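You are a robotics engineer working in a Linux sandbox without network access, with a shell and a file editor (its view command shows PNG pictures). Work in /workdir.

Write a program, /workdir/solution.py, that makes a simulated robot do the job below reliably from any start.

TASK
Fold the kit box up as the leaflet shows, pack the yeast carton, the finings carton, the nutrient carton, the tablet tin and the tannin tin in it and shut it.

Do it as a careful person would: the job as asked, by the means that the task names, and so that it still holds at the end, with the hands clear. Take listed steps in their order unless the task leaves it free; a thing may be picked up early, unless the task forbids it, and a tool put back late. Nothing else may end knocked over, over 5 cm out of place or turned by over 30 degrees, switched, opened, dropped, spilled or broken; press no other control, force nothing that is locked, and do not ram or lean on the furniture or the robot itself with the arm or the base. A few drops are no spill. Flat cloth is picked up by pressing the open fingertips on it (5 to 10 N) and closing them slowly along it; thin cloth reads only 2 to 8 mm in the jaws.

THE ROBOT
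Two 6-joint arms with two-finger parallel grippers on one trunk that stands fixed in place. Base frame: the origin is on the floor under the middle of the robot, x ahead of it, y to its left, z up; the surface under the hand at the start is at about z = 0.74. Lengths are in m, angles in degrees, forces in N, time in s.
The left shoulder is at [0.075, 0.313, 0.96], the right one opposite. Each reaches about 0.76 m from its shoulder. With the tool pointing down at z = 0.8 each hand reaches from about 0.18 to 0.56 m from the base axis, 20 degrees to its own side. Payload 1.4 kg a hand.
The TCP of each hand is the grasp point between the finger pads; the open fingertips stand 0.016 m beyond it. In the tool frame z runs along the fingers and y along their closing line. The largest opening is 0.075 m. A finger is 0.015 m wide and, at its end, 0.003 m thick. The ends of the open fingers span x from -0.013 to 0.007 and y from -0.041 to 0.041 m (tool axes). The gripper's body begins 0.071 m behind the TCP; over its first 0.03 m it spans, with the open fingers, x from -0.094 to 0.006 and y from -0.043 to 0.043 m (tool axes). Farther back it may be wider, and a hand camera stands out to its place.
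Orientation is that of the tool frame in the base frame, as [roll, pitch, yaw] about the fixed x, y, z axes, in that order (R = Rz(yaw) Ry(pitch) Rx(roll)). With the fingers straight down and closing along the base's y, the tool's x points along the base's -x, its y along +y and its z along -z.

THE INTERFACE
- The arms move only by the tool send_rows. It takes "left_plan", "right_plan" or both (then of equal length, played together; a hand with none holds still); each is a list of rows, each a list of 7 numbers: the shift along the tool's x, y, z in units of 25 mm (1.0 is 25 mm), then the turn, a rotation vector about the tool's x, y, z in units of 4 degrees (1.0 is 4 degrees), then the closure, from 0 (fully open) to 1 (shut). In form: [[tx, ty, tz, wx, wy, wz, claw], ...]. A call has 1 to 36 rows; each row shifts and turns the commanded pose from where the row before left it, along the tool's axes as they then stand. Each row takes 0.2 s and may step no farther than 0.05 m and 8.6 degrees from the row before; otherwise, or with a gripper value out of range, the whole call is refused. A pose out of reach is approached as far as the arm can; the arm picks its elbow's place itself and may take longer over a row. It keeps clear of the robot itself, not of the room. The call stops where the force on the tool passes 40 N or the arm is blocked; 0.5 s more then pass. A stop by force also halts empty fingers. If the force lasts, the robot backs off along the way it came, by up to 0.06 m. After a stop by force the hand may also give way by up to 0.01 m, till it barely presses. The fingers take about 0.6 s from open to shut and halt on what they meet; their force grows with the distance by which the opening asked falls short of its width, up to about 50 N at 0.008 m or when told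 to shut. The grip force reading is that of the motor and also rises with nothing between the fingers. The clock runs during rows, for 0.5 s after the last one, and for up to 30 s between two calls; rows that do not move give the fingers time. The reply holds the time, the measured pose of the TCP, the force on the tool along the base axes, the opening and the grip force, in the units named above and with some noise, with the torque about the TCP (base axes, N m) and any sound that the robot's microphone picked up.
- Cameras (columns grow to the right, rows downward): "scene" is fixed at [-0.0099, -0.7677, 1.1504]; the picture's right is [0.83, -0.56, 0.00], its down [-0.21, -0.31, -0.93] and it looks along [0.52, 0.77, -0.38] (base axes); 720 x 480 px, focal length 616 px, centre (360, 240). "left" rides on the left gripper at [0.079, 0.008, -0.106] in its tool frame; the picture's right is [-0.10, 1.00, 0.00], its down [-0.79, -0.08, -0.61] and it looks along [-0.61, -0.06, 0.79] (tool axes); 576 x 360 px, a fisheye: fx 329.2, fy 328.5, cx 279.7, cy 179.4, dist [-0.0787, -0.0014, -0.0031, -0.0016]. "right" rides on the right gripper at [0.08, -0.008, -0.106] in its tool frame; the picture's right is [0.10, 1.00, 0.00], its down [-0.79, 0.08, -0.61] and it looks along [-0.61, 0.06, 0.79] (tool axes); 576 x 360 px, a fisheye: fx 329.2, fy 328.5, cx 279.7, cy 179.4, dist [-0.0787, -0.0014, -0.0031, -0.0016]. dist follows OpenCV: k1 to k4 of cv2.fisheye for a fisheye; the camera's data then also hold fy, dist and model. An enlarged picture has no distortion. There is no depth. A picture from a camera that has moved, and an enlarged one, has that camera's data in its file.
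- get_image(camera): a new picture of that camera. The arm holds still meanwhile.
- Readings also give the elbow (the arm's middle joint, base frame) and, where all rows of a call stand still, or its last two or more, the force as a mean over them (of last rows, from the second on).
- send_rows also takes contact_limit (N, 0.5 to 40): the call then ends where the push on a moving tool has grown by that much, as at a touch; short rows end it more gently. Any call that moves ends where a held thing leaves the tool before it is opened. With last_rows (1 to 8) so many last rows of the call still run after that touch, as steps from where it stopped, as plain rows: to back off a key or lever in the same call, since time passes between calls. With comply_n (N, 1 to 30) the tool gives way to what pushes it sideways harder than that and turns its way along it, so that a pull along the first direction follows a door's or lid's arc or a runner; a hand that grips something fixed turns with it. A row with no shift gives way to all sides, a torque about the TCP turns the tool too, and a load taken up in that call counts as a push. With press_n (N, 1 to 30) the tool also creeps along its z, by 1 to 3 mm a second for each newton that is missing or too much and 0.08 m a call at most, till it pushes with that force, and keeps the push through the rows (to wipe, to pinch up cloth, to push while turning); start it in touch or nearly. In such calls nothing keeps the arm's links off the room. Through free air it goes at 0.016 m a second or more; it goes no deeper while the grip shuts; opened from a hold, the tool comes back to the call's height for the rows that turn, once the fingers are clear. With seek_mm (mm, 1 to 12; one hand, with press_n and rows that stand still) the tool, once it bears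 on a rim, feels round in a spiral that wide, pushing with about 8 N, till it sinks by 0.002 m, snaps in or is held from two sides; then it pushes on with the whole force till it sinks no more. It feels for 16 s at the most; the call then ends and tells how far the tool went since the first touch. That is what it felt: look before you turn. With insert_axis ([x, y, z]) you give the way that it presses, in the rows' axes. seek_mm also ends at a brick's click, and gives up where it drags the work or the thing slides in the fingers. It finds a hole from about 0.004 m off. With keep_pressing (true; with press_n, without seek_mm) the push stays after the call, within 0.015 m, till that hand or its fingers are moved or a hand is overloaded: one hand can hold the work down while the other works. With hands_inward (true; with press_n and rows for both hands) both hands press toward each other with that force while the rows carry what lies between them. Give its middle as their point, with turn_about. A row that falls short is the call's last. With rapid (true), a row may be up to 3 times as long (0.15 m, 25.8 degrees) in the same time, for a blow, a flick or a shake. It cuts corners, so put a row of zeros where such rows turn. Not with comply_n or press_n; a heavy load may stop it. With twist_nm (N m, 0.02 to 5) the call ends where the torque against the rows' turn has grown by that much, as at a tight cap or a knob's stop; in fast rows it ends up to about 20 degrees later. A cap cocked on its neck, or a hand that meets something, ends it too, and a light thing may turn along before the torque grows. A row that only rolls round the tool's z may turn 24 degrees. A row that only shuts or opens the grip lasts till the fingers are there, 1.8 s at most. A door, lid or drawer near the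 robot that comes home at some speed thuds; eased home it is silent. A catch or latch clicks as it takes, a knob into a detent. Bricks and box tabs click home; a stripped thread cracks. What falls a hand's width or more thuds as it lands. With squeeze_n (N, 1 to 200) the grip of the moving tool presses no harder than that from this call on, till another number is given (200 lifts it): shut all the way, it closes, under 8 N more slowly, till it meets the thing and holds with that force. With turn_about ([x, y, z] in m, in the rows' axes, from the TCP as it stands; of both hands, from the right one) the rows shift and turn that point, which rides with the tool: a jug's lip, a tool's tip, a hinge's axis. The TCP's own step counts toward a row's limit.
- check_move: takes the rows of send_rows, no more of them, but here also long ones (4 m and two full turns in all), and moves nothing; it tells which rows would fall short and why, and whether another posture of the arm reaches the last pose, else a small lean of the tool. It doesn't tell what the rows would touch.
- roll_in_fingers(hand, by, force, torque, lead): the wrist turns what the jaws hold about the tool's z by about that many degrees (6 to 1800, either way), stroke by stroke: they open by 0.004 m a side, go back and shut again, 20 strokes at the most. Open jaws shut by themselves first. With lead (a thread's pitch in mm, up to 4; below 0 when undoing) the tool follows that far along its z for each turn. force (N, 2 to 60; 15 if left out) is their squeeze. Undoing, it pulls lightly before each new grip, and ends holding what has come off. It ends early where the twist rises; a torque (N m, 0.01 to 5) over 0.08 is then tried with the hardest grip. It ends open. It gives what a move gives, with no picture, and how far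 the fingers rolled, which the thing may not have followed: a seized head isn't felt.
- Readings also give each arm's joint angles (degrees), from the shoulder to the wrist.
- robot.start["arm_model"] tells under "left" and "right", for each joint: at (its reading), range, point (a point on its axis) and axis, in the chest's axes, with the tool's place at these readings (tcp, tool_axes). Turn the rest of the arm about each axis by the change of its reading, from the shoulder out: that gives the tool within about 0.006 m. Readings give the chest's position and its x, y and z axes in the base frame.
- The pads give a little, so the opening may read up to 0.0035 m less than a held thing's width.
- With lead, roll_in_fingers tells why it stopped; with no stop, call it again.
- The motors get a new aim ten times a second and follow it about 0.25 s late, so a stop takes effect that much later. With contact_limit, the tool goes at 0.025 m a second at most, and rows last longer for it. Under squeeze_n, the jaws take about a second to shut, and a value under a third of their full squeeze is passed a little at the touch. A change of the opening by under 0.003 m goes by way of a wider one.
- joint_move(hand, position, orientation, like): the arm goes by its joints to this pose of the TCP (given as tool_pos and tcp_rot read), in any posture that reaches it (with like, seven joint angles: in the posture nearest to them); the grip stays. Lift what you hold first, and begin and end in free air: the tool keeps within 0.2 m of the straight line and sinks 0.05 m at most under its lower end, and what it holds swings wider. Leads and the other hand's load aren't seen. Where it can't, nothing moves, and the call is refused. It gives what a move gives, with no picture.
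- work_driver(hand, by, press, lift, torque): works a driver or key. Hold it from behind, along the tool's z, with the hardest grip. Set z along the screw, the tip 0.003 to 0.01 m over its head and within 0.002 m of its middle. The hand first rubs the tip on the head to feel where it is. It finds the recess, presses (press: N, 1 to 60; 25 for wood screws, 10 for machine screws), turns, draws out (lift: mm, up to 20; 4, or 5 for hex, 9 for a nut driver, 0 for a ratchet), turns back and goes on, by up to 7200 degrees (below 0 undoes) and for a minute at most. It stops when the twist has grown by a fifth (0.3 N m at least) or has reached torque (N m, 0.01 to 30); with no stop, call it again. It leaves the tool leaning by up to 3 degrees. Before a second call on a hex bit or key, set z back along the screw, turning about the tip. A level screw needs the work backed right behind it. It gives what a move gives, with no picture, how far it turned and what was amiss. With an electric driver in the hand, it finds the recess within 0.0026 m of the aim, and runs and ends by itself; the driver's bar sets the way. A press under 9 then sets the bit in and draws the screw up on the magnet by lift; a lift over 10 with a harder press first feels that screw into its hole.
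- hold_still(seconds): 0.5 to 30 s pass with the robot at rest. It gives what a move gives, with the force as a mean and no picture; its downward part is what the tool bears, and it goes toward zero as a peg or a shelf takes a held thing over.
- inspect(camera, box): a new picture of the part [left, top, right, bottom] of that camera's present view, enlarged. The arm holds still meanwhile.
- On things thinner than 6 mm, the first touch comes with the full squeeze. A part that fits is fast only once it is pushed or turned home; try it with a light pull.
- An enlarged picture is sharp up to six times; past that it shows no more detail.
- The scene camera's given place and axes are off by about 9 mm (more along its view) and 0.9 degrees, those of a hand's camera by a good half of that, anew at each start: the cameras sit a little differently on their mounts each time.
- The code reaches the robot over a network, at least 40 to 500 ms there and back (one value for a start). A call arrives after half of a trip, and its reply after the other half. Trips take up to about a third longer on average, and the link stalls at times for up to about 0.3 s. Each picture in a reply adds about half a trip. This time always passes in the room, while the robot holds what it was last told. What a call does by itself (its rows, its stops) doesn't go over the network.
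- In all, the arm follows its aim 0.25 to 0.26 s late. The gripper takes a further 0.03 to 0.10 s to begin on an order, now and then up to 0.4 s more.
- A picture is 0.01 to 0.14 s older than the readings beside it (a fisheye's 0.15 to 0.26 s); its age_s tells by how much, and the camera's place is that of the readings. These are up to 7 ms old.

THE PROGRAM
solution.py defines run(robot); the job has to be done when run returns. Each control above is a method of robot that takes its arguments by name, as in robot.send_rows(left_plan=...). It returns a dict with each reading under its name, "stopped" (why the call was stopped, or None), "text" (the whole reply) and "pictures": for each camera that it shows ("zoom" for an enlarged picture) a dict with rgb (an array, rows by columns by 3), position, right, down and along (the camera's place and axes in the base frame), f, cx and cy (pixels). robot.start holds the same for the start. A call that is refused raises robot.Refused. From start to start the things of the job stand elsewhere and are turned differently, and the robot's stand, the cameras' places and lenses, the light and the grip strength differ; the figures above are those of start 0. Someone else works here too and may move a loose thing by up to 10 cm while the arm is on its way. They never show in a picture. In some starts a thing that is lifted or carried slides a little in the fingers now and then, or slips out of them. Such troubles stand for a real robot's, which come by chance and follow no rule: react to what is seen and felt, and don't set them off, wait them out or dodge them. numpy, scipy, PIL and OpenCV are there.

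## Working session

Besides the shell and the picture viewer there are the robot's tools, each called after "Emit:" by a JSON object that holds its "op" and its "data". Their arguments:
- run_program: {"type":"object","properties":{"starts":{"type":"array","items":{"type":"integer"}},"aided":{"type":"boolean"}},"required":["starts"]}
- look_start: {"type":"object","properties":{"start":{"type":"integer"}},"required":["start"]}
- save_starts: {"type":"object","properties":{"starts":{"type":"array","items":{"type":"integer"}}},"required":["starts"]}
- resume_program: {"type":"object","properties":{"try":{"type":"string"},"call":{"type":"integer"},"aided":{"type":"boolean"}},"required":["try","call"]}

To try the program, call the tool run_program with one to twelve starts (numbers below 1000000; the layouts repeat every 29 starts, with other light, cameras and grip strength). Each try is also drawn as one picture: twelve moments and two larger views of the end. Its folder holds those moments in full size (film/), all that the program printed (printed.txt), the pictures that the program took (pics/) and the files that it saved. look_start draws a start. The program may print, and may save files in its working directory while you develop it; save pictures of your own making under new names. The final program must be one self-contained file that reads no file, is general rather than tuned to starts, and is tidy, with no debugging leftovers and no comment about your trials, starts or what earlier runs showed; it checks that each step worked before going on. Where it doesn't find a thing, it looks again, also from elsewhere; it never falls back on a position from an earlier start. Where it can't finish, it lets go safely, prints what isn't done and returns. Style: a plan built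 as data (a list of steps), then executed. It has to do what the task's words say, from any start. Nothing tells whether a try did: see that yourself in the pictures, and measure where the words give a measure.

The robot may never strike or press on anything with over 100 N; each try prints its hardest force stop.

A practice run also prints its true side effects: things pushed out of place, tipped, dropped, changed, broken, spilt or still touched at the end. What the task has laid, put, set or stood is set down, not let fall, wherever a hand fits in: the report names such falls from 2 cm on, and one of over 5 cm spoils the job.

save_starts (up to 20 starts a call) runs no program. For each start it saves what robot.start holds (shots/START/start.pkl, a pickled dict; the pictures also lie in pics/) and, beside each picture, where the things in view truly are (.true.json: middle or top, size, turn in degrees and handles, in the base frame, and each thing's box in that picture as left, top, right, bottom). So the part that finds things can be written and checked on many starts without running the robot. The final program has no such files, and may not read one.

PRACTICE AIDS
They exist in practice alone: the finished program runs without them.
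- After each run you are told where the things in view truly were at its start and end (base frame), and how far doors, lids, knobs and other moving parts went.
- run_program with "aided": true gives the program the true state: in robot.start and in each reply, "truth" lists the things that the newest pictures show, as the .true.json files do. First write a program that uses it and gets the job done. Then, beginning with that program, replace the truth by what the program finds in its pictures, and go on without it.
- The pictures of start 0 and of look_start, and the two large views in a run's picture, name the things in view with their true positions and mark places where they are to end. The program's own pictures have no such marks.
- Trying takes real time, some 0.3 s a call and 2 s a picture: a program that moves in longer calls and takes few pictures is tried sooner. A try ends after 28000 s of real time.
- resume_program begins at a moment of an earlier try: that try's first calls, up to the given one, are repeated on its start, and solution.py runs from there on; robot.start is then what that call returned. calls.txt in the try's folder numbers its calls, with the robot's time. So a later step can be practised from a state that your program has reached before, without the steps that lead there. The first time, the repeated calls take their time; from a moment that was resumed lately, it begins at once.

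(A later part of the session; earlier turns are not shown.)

```bash
cd /workdir/dev; cat vision.py track.py scan.py
```

```text
# ---------------------------------------------------------------- pictures
def project(picture, points):
    """Pixels of points given in the camera's frame."""
    x, y, z = points[..., 0], points[..., 1], points[..., 2]
    if picture.get('dist') is not None:
        radius = np.hypot(x, y) + 1e-12
        angle = np.arctan2(radius, z)
        k, square = picture['dist'], angle * angle
        scale = angle * (1 + square * (k[0] + square * (k[1] + square * (k[2] + square * k[3])))) / radius
        scale = np.where(angle > 1.2, 1e4, scale)
    else:
        scale = 1 / np.maximum(z, 1e-5)
    return np.stack([picture['cx'] + picture['f'] * x * scale,
                     picture['cy'] + picture.get('fy', picture['f']) * y * scale], -1)


def rays(picture, pixels):
    """Unit rays, in the camera's frame, through pixels."""
    pixels = np.asarray(pixels, float)
    x = (pixels[..., 0] - picture['cx']) / picture['f']
    y = (pixels[..., 1] - picture['cy']) / picture.get('fy', picture['f'])
    radius = np.hypot(x, y) + 1e-12
    if picture.get('dist') is not None:
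        grid, k = np.linspace(0, 1.35, 400), picture['dist']
        angle = np.interp(radius, grid * np.polyval([k[3], k[2], k[1], k[0], 1], grid ** 2), grid)
    else:
        angle = np.arctan(radius)
    return np.stack([x / radius * np.sin(angle), y / radius * np.sin(angle), np.cos(angle)], -1)


def sample(image, pixels):
    flat = np.clip(pixels.reshape(-1, pixels.shape[-2], 2) - 0.5, -1e4, 1e4).astype(np.float32)
    out = cv2.remap(image, flat[..., 0], flat[..., 1], cv2.INTER_LINEAR)
    return out.reshape(pixels.shape[:-1] + image.shape[2:])


def channels(picture):
    """Per pixel: log brightness, redness (card is redder than the table), and whether it may be card or table."""
    logs = np.log(cv2.GaussianBlur(picture['rgb'].astype(np.float32), (0, 0), 0.6) + 2)
    light, warmth = logs.mean(2), logs[..., 0] - logs[..., 2]
    redness = logs[..., 0] + 0.45 * logs[..., 2] - 1.45 * logs[..., 1]
    bright = light > np.percentile(light, 60)
    other = (light < np.percentile(light, 80) - 0.5) & (warmth < np.median(warmth[bright]) - 0.2)
    other |= light < np.percentile(light, 80) - 1.7
    other = cv2.morphologyEx(other.astype(np.uint8), cv2.MORPH_OPEN, np.ones((7, 7), np.uint8))
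    other = cv2.dilate(other, np.ones((7, 7), np.uint8))
    return np.dstack([light, redness, 1 - other.astype(np.float32)])


def make_edges():
    """Short pieces of the cut edges and creases: panel, middle, direction, outward normal, length, is a crease."""
    pieces = []
    for name, (parent, _, _, outline) in PANELS.items():
        for a, b in zip(np.array(outline), np.array(outline[1:] + outline[:1])):
            length = np.linalg.norm(b - a)
            if length < 0.018:
                continue
            along = (b - a) / length
            outward = np.array([-along[1], along[0]])
            count = max(1, round(length / 0.026))
            for k in range(count):
                middle = a + along * length * (k + 0.5) / count
                beyond = [other for other in PANELS if other != name and cv2.pointPolygonTest(
                    np.float32(PANELS[other][3]), tuple(middle + 0.0007 * outward), False) > 0]
                if not beyond or beyond[0] == parent:
                    pieces.append((name, [*middle, CARD / 2], [*along, 0], [*outward, 0], length / count, bool(beyond)))
    return [np.array(column) for column in zip(*pieces)]


EDGE_PANEL, EDGE_MIDDLE, EDGE_ALONG, EDGE_OUT, EDGE_LENGTH, EDGE_CREASE = make_edges()
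STEP = 0.0005


def flat_profiles(picture, image, camera, reach):
    """How much each edge piece of the flat blank shows at offsets up to reach; camera in the box frame."""
    slit = ~EDGE_CREASE & (np.abs(np.abs(EDGE_MIDDLE[:, 0]) - 0.103) < 0.0025) & (np.abs(EDGE_MIDDLE[:, 1]) < 0.135)
    use = np.flatnonzero(~slit & ~np.isin(EDGE_PANEL, ('top', 'inner')) | ~EDGE_CREASE & (EDGE_PANEL == 'inner'))
    middle, along, outward, folds = EDGE_MIDDLE[use].copy(), EDGE_ALONG[use], EDGE_OUT[use], EDGE_CREASE[use]
    toward = camera[:3, 3] - middle
    facing = ~folds & ((toward * outward).sum(1) / toward[:, 2] * CARD > 0.0008)
    middle[~facing, 2] = CARD
    offsets = np.arange(-reach - 0.004, reach + 0.0041, STEP)
    points = (middle[:, None, None] + offsets[None, None, :, None] * outward[:, None, None]
              + (np.linspace(-0.45, 0.45, 16)[None, :] * EDGE_LENGTH[use, None])[..., None, None] * along[:, None, None])
    values = sample(image, project(picture, apply(inv(camera), points)))
    light, redness = values[..., 0].mean(1), values[..., 1].mean(1)
    clear = minimum_filter1d(values[..., 2].min(1), 15, axis=1) > 0.99
    rim = -gaussian_filter1d(redness, 2.0, order=1) * 250
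    fold = gaussian_filter1d(320 * light - 400 * redness, 2.5, order=2)
    cut = gaussian_filter1d(light, 2.0, order=2) * 67
    answer = np.where(folds[:, None], fold, np.where(facing[:, None], cut, rim)) * clear
    return middle, along, outward, offsets, answer


def peaks(offsets, answer, reach, least=0.3):
    """The best offset of each profile and its weight (0 where there is none)."""
    best = np.argmax(answer * (1 - 0.5 * (offsets / (reach + 0.001)) ** 2) * (np.abs(offsets) <= reach), 1)
    best = np.clip(best, 1, len(offsets) - 2)
    before, top, after = (answer[np.arange(len(best)), best + k] for k in (-1, 0, 1))
    good = (top > least) & (top >= before) & (top >= after) & (before != 0) & (after != 0)
    bend = np.minimum(before - 2 * top + after, -1e-9)
    return offsets[best] + STEP * np.clip(0.5 * (before - after) / bend, -1, 1), np.minimum(top, 1.0) * good


def edge_misses(seen, camera):
    """Distance (m) of each ray from the edge that it was matched with."""
    middle, along, ray, _ = seen
    across = np.cross(along, ray @ camera[:3, :3].T)
    return ((middle - camera[:3, 3]) * across).sum(1) / np.linalg.norm(across, axis=1)


def nudged(frame, change):
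    return pose(rot(change[3:]) @ frame[:3, :3], frame[:3, 3] + change[:3])


def match_flat(picture, camera, reach):
    """Fit the camera (box frame) to the flat blank.  Returns it and the edge pieces that agree."""
    image = channels(picture)
    middle, _, outward, offsets, answer = flat_profiles(picture, image, camera, reach + 0.012)
    shown = np.flatnonzero(answer.any(1))
    if len(shown) < 12:
        return camera, None
    answer = gaussian_filter1d(np.clip(answer, 0, 1), 3)
    centre = middle[shown].mean(0)
    lever = middle - centre
    grid = np.arange(-reach, reach + 1e-6, 0.002)
    shifts = np.stack(np.meshgrid(grid, grid), -1).reshape(-1, 2)
    best = (-1.0, None, None)
    for yaw, scale in itertools.product(np.linspace(-3, 3, 9) * reach, np.array([-1.2, 0, 1.2]) * reach):
        moved = (yaw * np.cross(lever, outward)[:, 2] + scale * (lever * outward).sum(1))[shown, None]
        index = np.clip(np.round((moved + outward[shown, :2] @ shifts.T - offsets[0]) / STEP), 0, len(offsets) - 1)
        score = answer[shown[:, None], index.astype(int)].sum(0)
        if score.max() > best[0]:
            best = (score.max(), shifts[score.argmax()], yaw)
    camera = inv(pose(position=[*best[1], 0]) @ about(centre, UP, np.degrees(best[2]))) @ camera
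    for span in (0.010, 0.007, 0.005, 0.003, 0.003):
        middle, along, outward, offsets, answer = flat_profiles(picture, image, camera, span)
        offset, weight = peaks(offsets, answer, span)
        ray = apply(inv(camera), middle + offset[:, None] * outward)
        seen = [part[weight > 0] for part in (middle, along, ray, weight)]
        if len(seen[0]) < 12:
            return camera, None
        fit = least_squares(lambda x: np.r_[seen[3] * edge_misses(seen, nudged(camera, x)) * 1000, x[:3] / 0.03, x[3:] / 0.1],
                            np.zeros(6), loss='cauchy', f_scale=span * 200, x_scale=[1, 1, 1, 4, 4, 4])
        camera = nudged(camera, fit.x)
    agree = np.abs(edge_misses(seen, camera)) < 0.0015
    return camera, [part[agree] for part in seen]


def table_grid(step):
    return np.stack(np.meshgrid(np.arange(0.0, 0.9, step), np.arange(-0.8, 0.7, step), indexing='ij'), -1)


def blank_candidates(views, table, count=4):
    """Likely places (x, y, yaw) of the flat blank; views are (picture, camera pose)."""
    step = 0.006
    grid = table_grid(step)
    points = np.dstack([grid, np.full(grid.shape[:2], table + CARD)])
    total = np.zeros(grid.shape[:2], np.float32)
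    for picture, camera in views:
        values = sample(cv2.GaussianBlur(channels(picture), (0, 0), 1.2), project(picture, apply(inv(camera), points)))
        clear = (values[..., 2] > 0.99).astype(np.float32)
        if clear.sum() < 500:
            continue
        redness = values[..., 1] - np.median(values[..., 1][clear > 0])
        clear *= np.abs(redness) < 0.09
        around = cv2.GaussianBlur(redness * clear, (0, 0), 9) / (cv2.GaussianBlur(clear, (0, 0), 9) + 1e-6)
        total += np.clip(redness - around, -0.02, 0.02) * clear
    found = []
    for yaw in np.radians(np.arange(0, 360, 4)):
        shape = np.zeros((141, 141), np.uint8)
        for _, _, _, outline in PANELS.values():
            corners = np.array(outline) @ rot([0, 0, yaw])[:2, :2].T / step + 70
            cv2.fillPoly(shape, [np.int32(np.round(corners[:, ::-1] * 8))], 1, shift=3)
        shape = shape.astype(np.float32)
        score = cv2.filter2D(total, -1, cv2.GaussianBlur(shape, (0, 0), 1) - cv2.GaussianBlur(shape, (0, 0), 7),
                             borderType=cv2.BORDER_CONSTANT)
        at = np.unravel_index(score.argmax(), score.shape)
        found.append((score.max(), np.array([*grid[at], yaw])))
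    chosen = []
    for _, place in sorted(found, key=lambda f: -f[0]):
        if all(np.cos(place[2] - other[2]) < 0.96 or np.linalg.norm(place[:2] - other[:2]) > 0.05 for other in chosen):
            chosen.append(place)
    return chosen[:count]


def fingertip_rays(picture, mount, opening):
    """Rays to the two fingertips' corners in an enlarged hand picture, or None if they do not stand out."""
    grey = cv2.GaussianBlur(picture['rgb'].astype(np.float32).mean(2), (0, 0), 0.8)
    found = []
    for expected in project(picture, apply(inv(mount), fingertip_corners(opening))):
        span = int(picture['f'] * 0.13)
        left, top = max(0, int(expected[0]) - span), max(0, int(expected[1]) - span)
        window = grey[top:top + 2 * span, left:left + 2 * span]
        dark, light = np.percentile(window, 4), np.median(window[:span // 2])
        if light < 1.6 * dark + 8:
            return None
        _, labels, stats, _ = cv2.connectedComponentsWithStats(cv2.morphologyEx(
            (window < 0.55 * dark + 0.45 * light).astype(np.uint8), cv2.MORPH_OPEN, np.ones((3, 3), np.uint8)))
        rows, columns = np.nonzero(labels == 1 + np.argmax(stats[1:, 4]))
        end = rows <= rows.min() + picture['f'] * 0.011
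        if rows.min() < 2 or np.ptp(columns[end]) > picture['f'] * 0.04:
            return None
        found.append([left + columns[end].mean() + 0.5, top + rows.min()])
    return rays(picture, found)


def fingertip_corners(opening):
    return np.array([[0.006, s * (opening / 2 + 0.002), 0.0155] for s in (-1, 1)])


# ---------------------------------------------------------------- following the box as it is folded
def make_bounds(outline):
    hull = cv2.convexHull(np.float32(outline))[:, 0].astype(float)
    sides = np.roll(hull, -1, 0) - hull
    normals = sides[:, ::-1] * [1, -1] / np.linalg.norm(sides, axis=1)[:, None]
    normals *= np.sign(((hull - hull.mean(0)) * normals).sum(1))[:, None]
    return normals, (hull * normals).sum(1)


BOUNDS = {name: make_bounds(panel[3]) for name, panel in PANELS.items()}


def behind_panels(points, eyes, frames):
    """Whether a panel lies between each point and its eye."""
    hidden = np.zeros(np.broadcast(points, eyes).shape[:-1], bool)
    length = np.linalg.norm(eyes - points, axis=-1)
    for name, frame in frames.items():
        point, eye = apply(inv(frame), points), apply(inv(frame), eyes)
        share = (CARD / 2 - point[..., 2]) / (eye[..., 2] - point[..., 2] + 1e-12)
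        crossing = point[..., :2] + share[..., None] * (eye - point)[..., :2]
        normals, reach = BOUNDS[name]
        hidden |= (share * length > 0.005) & (share < 1) & ((crossing @ normals.T - reach).max(-1) < 0.001)
    return hidden


def folded_edges(frames):
    """Middles and directions of the edge pieces, in the box frame."""
    frames = np.array([frames[name] for name in EDGE_PANEL])
    return (np.einsum('nij,nj->ni', frames[:, :3, :3], EDGE_MIDDLE) + frames[:, :3, 3],
            np.einsum('nij,nj->ni', frames[:, :3, :3], EDGE_ALONG))


def view_worth(box, hinges, lens, cameras, blockers):
    """How well cameras (base frame) would show the box's place and these hinges' angles, past the points of another arm."""
    frames, cameras = panel_frames(box.angles), inv(box.frame()) @ cameras
    middle, along = folded_edges(frames)
    eyes = cameras[:, None, :3, 3]
    lines = middle - eyes
    distance = np.linalg.norm(lines, axis=-1)
    seen = in_view(project(lens, lines @ cameras[:, :3, :3])) & ~behind_panels(middle, eyes, frames)
    blockers = apply(inv(box.frame()), blockers) - eyes
    onward = lines @ blockers.transpose(0, 2, 1) / distance[..., None]
    seen &= ~(((blockers ** 2).sum(-1)[:, None] - onward ** 2 < (GIRTH + 0.015) ** 2) & (onward > 0) & (onward < distance[..., None])).any(-1)
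    across = np.cross(along, lines)
    across *= (seen / distance / np.linalg.norm(across, axis=-1))[..., None]
    worth = 2 * seen.mean(1) + 0.25 * np.log((across[..., :2] ** 2).sum(1) + 1).sum(1)
    for name in hinges:
        point, axis = crease(name)
        moves = np.cross(frames[name][:3, :3] @ axis, middle - apply(frames[name], point)) * (EDGE_PANEL == name)[:, None]
        worth += 0.8 / len(hinges) * np.log(((across * moves).sum(-1) ** 2).sum(1) + 0.002)
    return worth


# ---------------------------------------------------------------- the table and what stands on it
def log_colours(picture, blur=0.6):
    return np.log(cv2.GaussianBlur(picture['rgb'].astype(np.float32), (0, 0), blur) + 4)


def in_view(pixels):
    """Whether a hand's camera sees these pixels, past its own open fingers."""
    u, v = np.abs(pixels[..., 0] - 280), pixels[..., 1]
    return (u < 270) & (v > 3) & (v < 255) & ((v < 110) | (u < 70) | (u > 0.75 * v + 30))


def card_colour(views, box):
    """The flat card's log colour in each view."""
    spots = apply(box.frame(), [(x, y, CARD) for x in np.linspace(-0.09, 0.09, 9) for y in np.linspace(-0.15, 0.28, 20)])
    pixels = [project(picture, apply(inv(camera), spots)) for picture, camera in views]
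    return [np.median(sample(log_colours(picture), seen[in_view(seen)][None])[0], 0) for (picture, _), seen in zip(views, pixels)]


def mosaic(views, box):
    """Per cell of the table: the median warmth, and the step in brightness away from the robot."""
    points, layers = np.dstack([GRID, np.full(GRID.shape[:2], box.table)]), []
    for (picture, camera), card in zip(views, card_colour(views, box)):
        pixels = project(picture, apply(inv(camera), points))
        colour = sample(log_colours(picture, 1.0), pixels) - card
        layer = np.dstack([colour[..., 0] - colour[..., 2], np.abs(gaussian_filter1d(colour.mean(2), 1, 0, order=1))])
        layers.append(np.ma.array(layer, mask=np.repeat(~in_view(pixels)[..., None], 2, 2)))
    return np.ma.median(np.ma.array(layers), 0).filled(0).astype(np.float32).transpose(2, 0, 1)


def best_fit(image, inside, outside, yaws, allowed, table):
    """The frame in which the image is highest within one rectangle (x0, x1, y0, y1) and lowest in the rest of another."""
    offsets, found = np.stack(np.meshgrid(*[np.arange(-56, 57) * CELL] * 2, indexing='ij'), -1), []
    for yaw in yaws:
        x, y = np.moveaxis(offsets @ turn(UP, yaw)[:2, :2], -1, 0)
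        within, around = (np.clip(np.min([x - a, b - x, y - c, d - y], 0) / CELL + 0.5, 0, 1) for a, b, c, d in (inside, outside))
        around = around - within
        score = cv2.filter2D(image, -1, np.float32(within / within.sum() - around / max(around.sum(), 1)))
        at = np.unravel_index(np.where(allowed, score, -np.inf).argmax(), score.shape)
        found.append((score[at], yaw, *GRID[at]))
    _, yaw, x, y = max(found)
    return pose(turn(UP, yaw), [x, y, table])


def scan_room(room, views, box):
    """Find the table's near edge, the tray and the leaflet, in pictures that show the flat blank."""
    warmth, step = mosaic(views, box)
    x, y, centre = GRID[..., 0], GRID[..., 1], box.frame()[:3, 3]
    near = footprint(box)[:, 0].min()
    lines = np.percentile(cv2.dilate(step, np.ones((3, 1), np.uint8))[:, np.abs(y[0] + 0.1) < 0.45], 20, axis=1)
    edges = x[(lines > 0.035) & (lines >= np.roll(lines, 1)) & (x[:, 0] < near + 0.02), 0]
    edge = edges[-1] if len(edges) else near - 0.02
    tray = best_fit(np.float32((warmth < -0.42) | (warmth > 0.35)), (-0.1, 0.1, -0.115, 0.115), (-0.125, 0.125, -0.14, 0.14),
                    range(-90, 90, 4), (x > edge + 0.06) & (np.abs(y) < 0.55), box.table)
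    paper = np.float32((warmth < -0.24) & (Slab(tray, [-0.11, -0.125, -1], [0.11, 0.125, 1]).distance(np.dstack([GRID, x])) > 0))
    leaflet = best_fit(paper, (0, 0.035, -0.21, 0.21), (-0.035, 0.035, -0.25, 0.25), range(-45, 46, 2), x > centre[0] + 0.08, box.table)
    room.table, room.edge = box.table, edge
    room.things = {'tray': Slab(tray, [-0.1, -0.115, 0], [0.1, 0.115, 0.028]),
                   'leaflet foot': Slab(leaflet, [-0.004, -0.225, 0], [0.2, 0.225, 0.01]),
                   'leaflet': Slab(leaflet @ pose(turn([0, 1, 0], 35)), [0, -0.225, 0], [0.01, 0.225, 0.32]),
                   'beyond': Slab(pose(position=(0, 0, box.table)), [0, -2, 0], [1, -0.74, 0.3])}
    room.map()
```

```bash
cd /workdir/dev; cat arms.py survey.py
```

```text
# ---------------------------------------------------------------- arms
TIP = 0.016            # the fingertips' ends lie this far beyond the TCP
FULL_OPENING = 0.075
MOST_LEAD = 0.115      # an aim farther than this from the hand counts as a blocked arm
FLEX = np.radians([0.02, 0.055, 0.03, 0.25, 0.2, 0.0])      # what the joints give, unseen by the motors, for each N m
LINK_MASS = (0.0, 1.2, 0.9, 0.45, 0.4, 0.8)


def read_pose(reply, side):
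    rotation = Rotation.from_euler('xyz', reply[side + '_tcp_rot'], degrees=True).as_matrix()
    return pose(rotation, reply[side + '_tool_pos'])


def read_camera(picture):
    axes = np.array([picture['right'], picture['down'], picture['along']], float).T
    return pose(Rotation.from_matrix(axes).as_matrix(), picture['position'])


def hand(tip, along, camera_side):
    """Tool pose with the fingertips' middle at tip, fingers pointing along, camera toward camera_side."""
    z = unit(along)
    x = unit(np.asarray(camera_side, float) - z * np.dot(camera_side, z))
    return pose(np.array([x, np.cross(z, x), z]).T, np.asarray(tip, float) - TIP * z)


class Way:
    """One row's goal: true tool pose, opening, and the force (base axes) to bear with at a point of the tool."""

    def __init__(self, tool, opening, force=(0, 0, 0), at=(0, 0, TIP)):
        self.tool, self.opening, self.force, self.at = tool, opening, np.array(force, float), np.array(at, float)


class Arm:
    """One arm with its errors: motor readings, joint friction and the camera's seat."""

    def __init__(self, side, start):
        self.side = side
        self.chain = Chain(start['arm_model'][side], pose(np.array(start['chest axes']).T, start['chest position']))
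        self.read = self.chain.zero.copy()
        self.aim = self.read.copy()
        self.lean = np.zeros(6)          # the way each joint last moved
        self.friction = np.radians([[0.4, 1.25, 0.75, 1.1, 1.0, 0.75], [0.45, 1.3, 1.4, 1.0, 0.85, 0.85]])
        self.softness = 1 / np.array([80.0, 80.0, 80.0, 10.0, 10.0, 10.0])
        self.bearing = np.zeros(6)       # how far the aim lies beyond the goal, to bear on something
        self.errors = np.zeros(24)       # joint offsets, sag, play, camera shift, camera turn
        self.seat = inv(read_pose(start, side)) @ read_camera(start['pictures'][side])
        self.lens = {key: value for key, value in start['pictures'][side].items() if key != 'rgb'}
        self.card = None                 # the card's log colour in the hand's camera
        self.take(start)
        self.goal = self.read.copy()
        self.asked = self.opening

    def take(self, reply):
        if self.side + '_tool_pos' not in reply:
            return
        seed = np.radians(reply[self.side + '_joint angles'])[self.chain.used]
        self.read = self.chain.solve(read_pose(reply, self.side), seed, -0.1)[0]
        self.opening, self.grip = reply[self.side + '_opening'], reply[self.side + '_finger_force']
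        self.force = np.array(reply.get(self.side + '_mean force', reply[self.side + '_ft_force']))

    def gravity(self, q):
        tool, points, axes = self.chain.frames(q)
        centres = [points[1], (points[1] + points[2]) / 2, (points[2] + points[3]) / 2, points[4], points[5],
                   apply(tool, [-0.04, 0, -0.09])]
        levers = np.array(centres)[None] - points[:, None]
        moments = np.cross(levers, [0, 0, -9.81]) * (np.triu(np.ones((6, 6))) * LINK_MASS)[..., None]
        return np.einsum('jk,jk->j', axes, moments.sum(1))

    def state(self):
        return self.read.copy(), self.gravity(self.read) - (0, 6.5, 4.8, 0, 0, 0), self.lean.copy()

    @staticmethod
    def correction(state, errors):
        _, load, lean = state
        return errors[:6] + errors[6:12] * load + errors[12:18] * lean

    def mount(self, errors=None):
        errors = self.errors if errors is None else errors
        return pose(self.seat[:3, :3] @ rot(errors[21:24]), self.seat[:3, 3] + errors[18:21])

    def joints(self, state=None, errors=None):
        if state is None:
            return self.joints(self.state()) - self.flex()
        return state[0] + self.correction(state, self.errors if errors is None else errors)

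    def flex(self):
        return FLEX * (self.aim - self.read - self.drag()) / self.softness

    def tool(self, state=None, errors=None):
        return self.chain.forward(self.joints(state, errors))

    def camera(self, state=None, errors=None):
        return self.tool(state, errors) @ self.mount(errors)

    def goal_joints(self):
        return self.joints((self.goal, *self.state()[1:]))

    def solve(self, tool, seed=None, margin=0.03):
        """True joint angles for a true tool pose, and how far they miss it."""
        offset = self.errors[:6]
        chain = self.chain
        low, high = chain.low, chain.high
        chain.low, chain.high = low + offset, high + offset
        out = chain.solve(tool, self.joints() if seed is None else seed, margin)
        chain.low, chain.high = low, high
        return out

    def drag(self):
        return np.where(self.lean > 0, self.friction[0], self.friction[1]) * self.lean

    def aims(self, ways):
        """Motor aims that take the true tool along the ways, friction and contact force allowed for."""
        q, out = self.goal_joints(), []
        for way in ways:
            q, _ = self.solve(way.tool, q)
            load = self.gravity(q) - (0, 6.5, 4.8, 0, 0, 0)
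            step = q - self.correction((q, load, self.lean), self.errors) - self.goal
            self.lean = np.clip(self.lean + step / np.radians(0.12), -1, 1)
            self.goal = q - self.correction((q, load, self.lean), self.errors)
            tool, jac = self.chain.jacobian(q)
            torque = jac.T @ np.r_[way.force, np.cross(tool[:3, :3] @ way.at, way.force)]
            self.bearing = (self.softness + FLEX) * torque
            self.bearing *= min(1.0, MOST_LEAD / (np.linalg.norm(jac[:3] @ (self.bearing + self.drag())) + 1e-9))
            out.append((self.goal + self.drag() + self.bearing, way.opening))
        return out

    def rebase(self, way):
        """Take this way as the present goal; the joints rest, so their friction is as it was."""
        lean = self.lean
        self.aims([way])
        self.lean = lean

    def row(self, aim, opening):
        step = inv(self.chain.forward(self.aim)) @ self.chain.forward(aim)
        self.aim, self.asked = aim, opening
        closure = float(np.clip(1 - opening / FULL_OPENING, 0, 1))
        return [*map(float, step[:3, 3] / 0.025), *map(float, np.degrees(rotvec(step[:3, :3])) / 4), closure]

    def learn_friction(self, moved):
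        """After a move in free air: how far each joint that moved stayed behind its aim."""
        for j in np.flatnonzero((np.abs(moved) > np.radians(0.3)) & (moved * self.lean > 0) & (np.abs(self.lean) > 0.99)):
            lag = np.clip((self.aim[j] - self.read[j]) * self.lean[j], 0, np.radians(2.6))
            self.friction[int(self.lean[j] < 0), j] += 0.7 * (lag - self.friction[int(self.lean[j] < 0), j])


def between(a, b, step=0.02, angle=5.0):
    """Ways from a (left out) to b."""
    distance, turned = gap(a.tool, b.tool)
    count = max(1, int(np.ceil(max(distance / step, turned / angle, abs(a.opening - b.opening) / 0.02))))
    shift = pose(position=(0, 0, TIP))
    return [Way(blend(a.tool @ shift, b.tool @ shift, s) @ inv(shift), a.opening + (b.opening - a.opening) * s,
                a.force + (b.force - a.force) * s, a.at + (b.at - a.at) * s)
            for s in np.arange(1, count + 1) / count]


class Mover:
    """Sends rows to the robot and keeps the arms' state."""

    def __init__(self, robot):
        self.robot = robot
        self.arms = {side: Arm(side, robot.start) for side in ('left', 'right')}
        self.clicks = 0

    @staticmethod
    def short_steps(steps):
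        """Split steps, each {arm: (motor aim, opening)}, so that no row is too long."""
        out, last, waiting = [], {arm: arm.aim for arm in steps[0]}, steps[::-1]
        while waiting:
            step = waiting.pop()
            gaps = [gap(arm.chain.forward(last[arm]), arm.chain.forward(aim)) for arm, (aim, _) in step.items()]
            parts = int(np.ceil(np.max(np.array(gaps) / (0.044, 7.8))))
            if parts > 1:
                waiting += [{arm: (last[arm] + (aim - last[arm]) * share, opening) for arm, (aim, opening) in step.items()}
                            for share in np.arange(parts, 0, -1) / parts]
            else:
                out.append(step)
                last = {arm: aim for arm, (aim, _) in step.items()}
        return out

    def send(self, aims, **options):
        """aims: {arm: [(motor aim, opening)]}.  Returns why the robot stopped, or None.

        Card that yields to the jaws is reported as a lost hold, so the rows go on after such a stop.
        """
        count = max(len(v) for v in aims.values())
        steps = self.short_steps([{arm: v[min(k, len(v) - 1)] for arm, v in aims.items()} for k in range(count)])
        idle = {arm: (arm.aim, arm.asked) for arm in self.arms.values() if arm not in aims}
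        lapses = 0
        while steps:
            reply = self.robot.send_rows(**{arm.side + '_plan': [arm.row(*step[arm]) for step in steps[:36]] for arm in steps[0]}, **options)
            self.clicks += sum(line.count('click') for line in reply['text'].split('\n') if line.startswith('heard'))
            for arm in self.arms.values():
                arm.take(reply)
            trouble = reply['stopped'] or ('out of reach' if 'out of reach' in reply['text'] else None)
            if not trouble:
                steps = steps[36:]
            elif 'left the tool' in trouble and lapses < 4:
                row, lapses = int(re.search(r'row (\d+)', trouble + ' row 1').group(1)), lapses + 1
                for arm in self.arms.values():
                    arm.aim = arm.read.copy()
                steps = self.short_steps([{**idle, **step} for step in steps[row - 1:] + steps[-1:]])
            else:
                for arm in self.arms.values() if 'now the measured one' in trouble else aims:
                    self.reseat(arm, reply)
                return trouble
        return None

    def reseat(self, arm, reply):
        """After a move was cut short, make the arm's present pose its aim again."""
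        side = arm.side
        arm.aim, arm.goal = arm.read.copy(), arm.read.copy()
        arm.lean, arm.bearing = np.zeros((2, 6))
        if 'commanded pose is now the measured one' in (reply['stopped'] or ''):
            return
        try:
            arm.take(self.robot.joint_move(hand=side, position=reply[side + '_tool_pos'],
                                           orientation=reply[side + '_tcp_rot'], like=reply[side + '_joint angles']))
        except self.robot.Refused as refusal:
            print('refused', refusal)

    def follow(self, arm, ways, rest=1, free=False, **options):
        before, aims = arm.read.copy(), arm.aims(ways)
        stopped = self.send({arm: aims + aims[-1:] * rest}, **options)
        if free and not stopped:
            arm.learn_friction(arm.read - before)
        return stopped

    def here(self, arm):
        return Way(arm.chain.forward(arm.goal_joints()), arm.asked)

    def line(self, arm, way, step=0.02, angle=5.0, **options):
        return self.follow(arm, between(self.here(arm), way, step, angle), **options)

    def swing(self, arm, q, opening):
        """Free move by the joints to true joint angles q."""
        start = arm.goal_joints()
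        distance, turned = gap(arm.chain.forward(start), arm.chain.forward(q))
        count = int(max(np.abs(q - start).max() / np.radians(6), distance / 0.03, turned / 7)) + 1
        shares = np.r_[np.arange(1, count) / count, 1 - 0.35 / count, 1.0]
        return self.follow(arm, [Way(arm.chain.forward(start + (q - start) * s), opening) for s in shares], free=True)

    def trim(self, arm, within=0.001, rounds=2):
        """Nudge the joints that rest off their goal, till the fingertips are where they were sent."""
        for _ in range(rounds):
            miss, before = arm.goal - arm.read, arm.read.copy()
            _, jac = arm.chain.jacobian(arm.read)
            if np.linalg.norm(jac[:3] @ miss) < within and np.abs(miss).max() < np.radians(0.7):
                return
            off = np.abs(miss) * np.maximum(np.linalg.norm(jac[:3], axis=0), 0.08) > within / 2
            onward = off & (miss * arm.lean > 0) & (np.abs(arm.lean) > 0.99)
            arm.lean = np.where(off, np.sign(miss), arm.lean)
            aim = np.where(onward, arm.aim + miss, np.where(off, arm.goal + 0.9 * arm.drag(), arm.aim))
            self.send({arm: [(aim, arm.asked)] * 2})
            arm.learn_friction((arm.read - before) * off * 3)


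# ---------------------------------------------------------------- calibration
SIGHT = unit([-0.45, 0, 0.89])       # a free line of sight of the hand's camera, over the fingertips
STAND = np.array([[-0.3, -0.455, 0.825], [0.155, 0.455, 0.882]])      # the robot's own shoulder board
ERROR_SPREAD = np.r_[[0.04] * 6, np.radians([1e-3, 0.1, 0.08, 0.3, 0.3, 0.01]), np.radians([0.15] + [0.08] * 5),
                     [0.005] * 3, [0.006] * 3]
ERROR_PRIOR = np.r_[[0.0] * 6, np.radians([0, 0.05, 0.03, 0.3, 0.2, 0]), np.radians([-0.2] + [-0.08] * 5), [0.0] * 6]


def stand_clearance(arm, points):
    """Distance of the hand from the robot's shoulder board and from its own arm's foot."""
    board = np.linalg.norm(np.maximum(0, np.maximum(STAND[0] - points, points - STAND[1])), axis=1)
    foot = np.linalg.norm(points[:, :2] - arm.chain.points[0, :2], axis=1) - 0.06
    return min(board.min(), np.where(points[:, 2] > STAND[1, 2], foot, 1.0).min())


def beyond_box(box, points):
    """How far points reach past the flat blank's far side, toward the leaflet that leans back there."""
    local = apply(inv(box.frame()), points)
    far = np.sign(np.cos(box.place[2]))
    return (far * local[:, 0] - SIDE_END - 0.35 * local[:, 2]).max()


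class Survey:
    """Finds the arms' errors and the blank's place together, from many pictures of the flat blank."""

    def __init__(self, mover, box):
        self.mover, self.box = mover, box
        self.views, self.tips, self.pictures = [], {}, {}
        self.table = box.table

    def poses(self, arm, count):
        """Reachable, safe and widely different joint poses from which the hand's camera sees the blank."""
        random = np.random.default_rng(0)
        base, found = arm.chain.points[0], []
        for _ in range(900):
            target = apply(self.box.frame(), [random.uniform(-0.06, 0.06), random.uniform(-0.12, 0.22), 0])
            outward = unit(np.r_[target[:2] - base[:2], 0])
            tool = hand(np.zeros(3), np.r_[random.uniform(-0.55, 0.55, 2), -1], turn(UP, random.uniform(-105, 105)) @ -outward)
            sight = tool[:3, :3] @ SIGHT
            tool[:3, 3] = target - sight * random.uniform(0.22, 0.36) - tool[:3, :3] @ arm.seat[:3, 3]
            if sight[2] > -0.62:
                continue
            points = hand_points(tool, FULL_OPENING)
            if points[:, 2].min() < self.table + 0.075 or beyond_box(self.box, points) > 0 \
                    or stand_clearance(arm, points) < 0.05:
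                continue
            q, miss = arm.solve(tool, seed_for(arm, tool), 0.12)
            if miss < 1e-3:
                found.append(q)
            if len(found) >= 70:
                break
        chosen = [arm.joints()]
        while found and len(chosen) <= count:
            apart = [min(np.linalg.norm((q - c) * [1.5, 1, 1, 1, 1.5, 0.6]) for c in chosen) for q in found]
            chosen.append(found.pop(int(np.argmax(apart))))
        order = [chosen.pop(0)]
        while chosen:
            order.append(chosen.pop(int(np.argmin([np.abs(q - order[-1]).max() for q in chosen]))))
        return order[1:]

    def match(self, arm, state, picture, reach):
        _, seen = match_flat(picture, inv(self.box.frame()) @ arm.camera(state), reach)
        if seen is not None and seen[3].sum() > 16:
            self.views.append((arm, state, seen))

    def settle(self, arm):
        """Fit, and leave out the views that do not agree with the rest."""
        while True:
            self.adjust(arm)
            own, scatter = [view for view in self.views if view[0] is arm], self.scatter(arm)
            if len(own) < 3 or max(scatter) < 0.002:
                return len(own)
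            self.views = [view for view in self.views if view is not own[int(np.argmax(scatter))]]

    def review(self, arm):
        """Match all of an arm's pictures again, now that its errors are known."""
        self.views = [view for view in self.views if view[0] is not arm]
        for state, picture in self.pictures[arm]:
            self.match(arm, state, picture, 0.012)
        return self.settle(arm)

    def look(self, arm):
        picture = self.mover.robot.get_image(camera=arm.side)['pictures'][arm.side]
        self.pictures.setdefault(arm, []).append((arm.state(), picture))
        self.match(arm, arm.state(), picture, 0.036 if sum(view[0] is arm for view in self.views) < 4 else 0.016)
        if len(self.tips.get(arm, [])) < 2:
            zoom = self.mover.robot.inspect(camera=arm.side, box=[140, 40, 420, 260])['pictures']['zoom']
            tips = fingertip_rays(zoom, arm.mount(), arm.opening)
            if tips is not None:
                self.tips.setdefault(arm, []).append((tips, arm.opening))
        self.settle(arm)

    def adjust(self, *arms):
        """Least squares over these arms' errors, and over the blank's place if the right arm is among them."""
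        free_box = any(arm.side == 'right' for arm in arms)
        views = [view for view in self.views if view[0] in arms]
        spread = np.r_[np.tile(ERROR_SPREAD, len(arms)), [0.05, 0.05, 0.2, 0.002] if free_box else []]
        prior = np.r_[np.tile(ERROR_PRIOR, len(arms)), [*self.box.place, self.table] if free_box else []]
        now = np.r_[np.concatenate([arm.errors for arm in arms]), [*self.box.place, self.box.table] if free_box else []]

        def misses(x):
            errors = {arm: x[24 * k:24 * k + 24] for k, arm in enumerate(arms)}
            to_box = inv(pose(rot([0, 0, x[-2]]), [x[-4], x[-3], x[-1]]) if free_box else self.box.frame())
            parts = [seen[3] * edge_misses(seen, to_box @ arm.camera(state, errors[arm])) * 1000
                     for arm, state, seen in views]
            parts = [part / (1 + (part / 2.0) ** 2) ** 0.25 * 0.5 for part in parts]
            for arm in arms:
                for tips, opening in self.tips.get(arm, []):
                    corners = apply(inv(arm.mount(errors[arm])), fingertip_corners(opening))
                    parts.append(np.cross(tips, corners).ravel() / 0.0004)
            return np.concatenate(parts + [(x - prior) / spread])

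        x = least_squares(misses, now, x_scale=spread, max_nfev=8).x
        for k, arm in enumerate(arms):
            arm.errors = x[24 * k:24 * k + 24]
        if free_box:
            self.box.place, self.box.table = x[-4:-1], x[-1]

    def scatter(self, arm):
        """Root mean square miss (m) of each of the arm's views."""
        return [np.sqrt(np.mean(edge_misses(seen, inv(self.box.frame()) @ arm.camera(state)) ** 2))
                for owner, state, seen in self.views if owner is arm]


def seed_for(arm, tool):
    return arm.chain.inverse(tool[None])[0][0]
```

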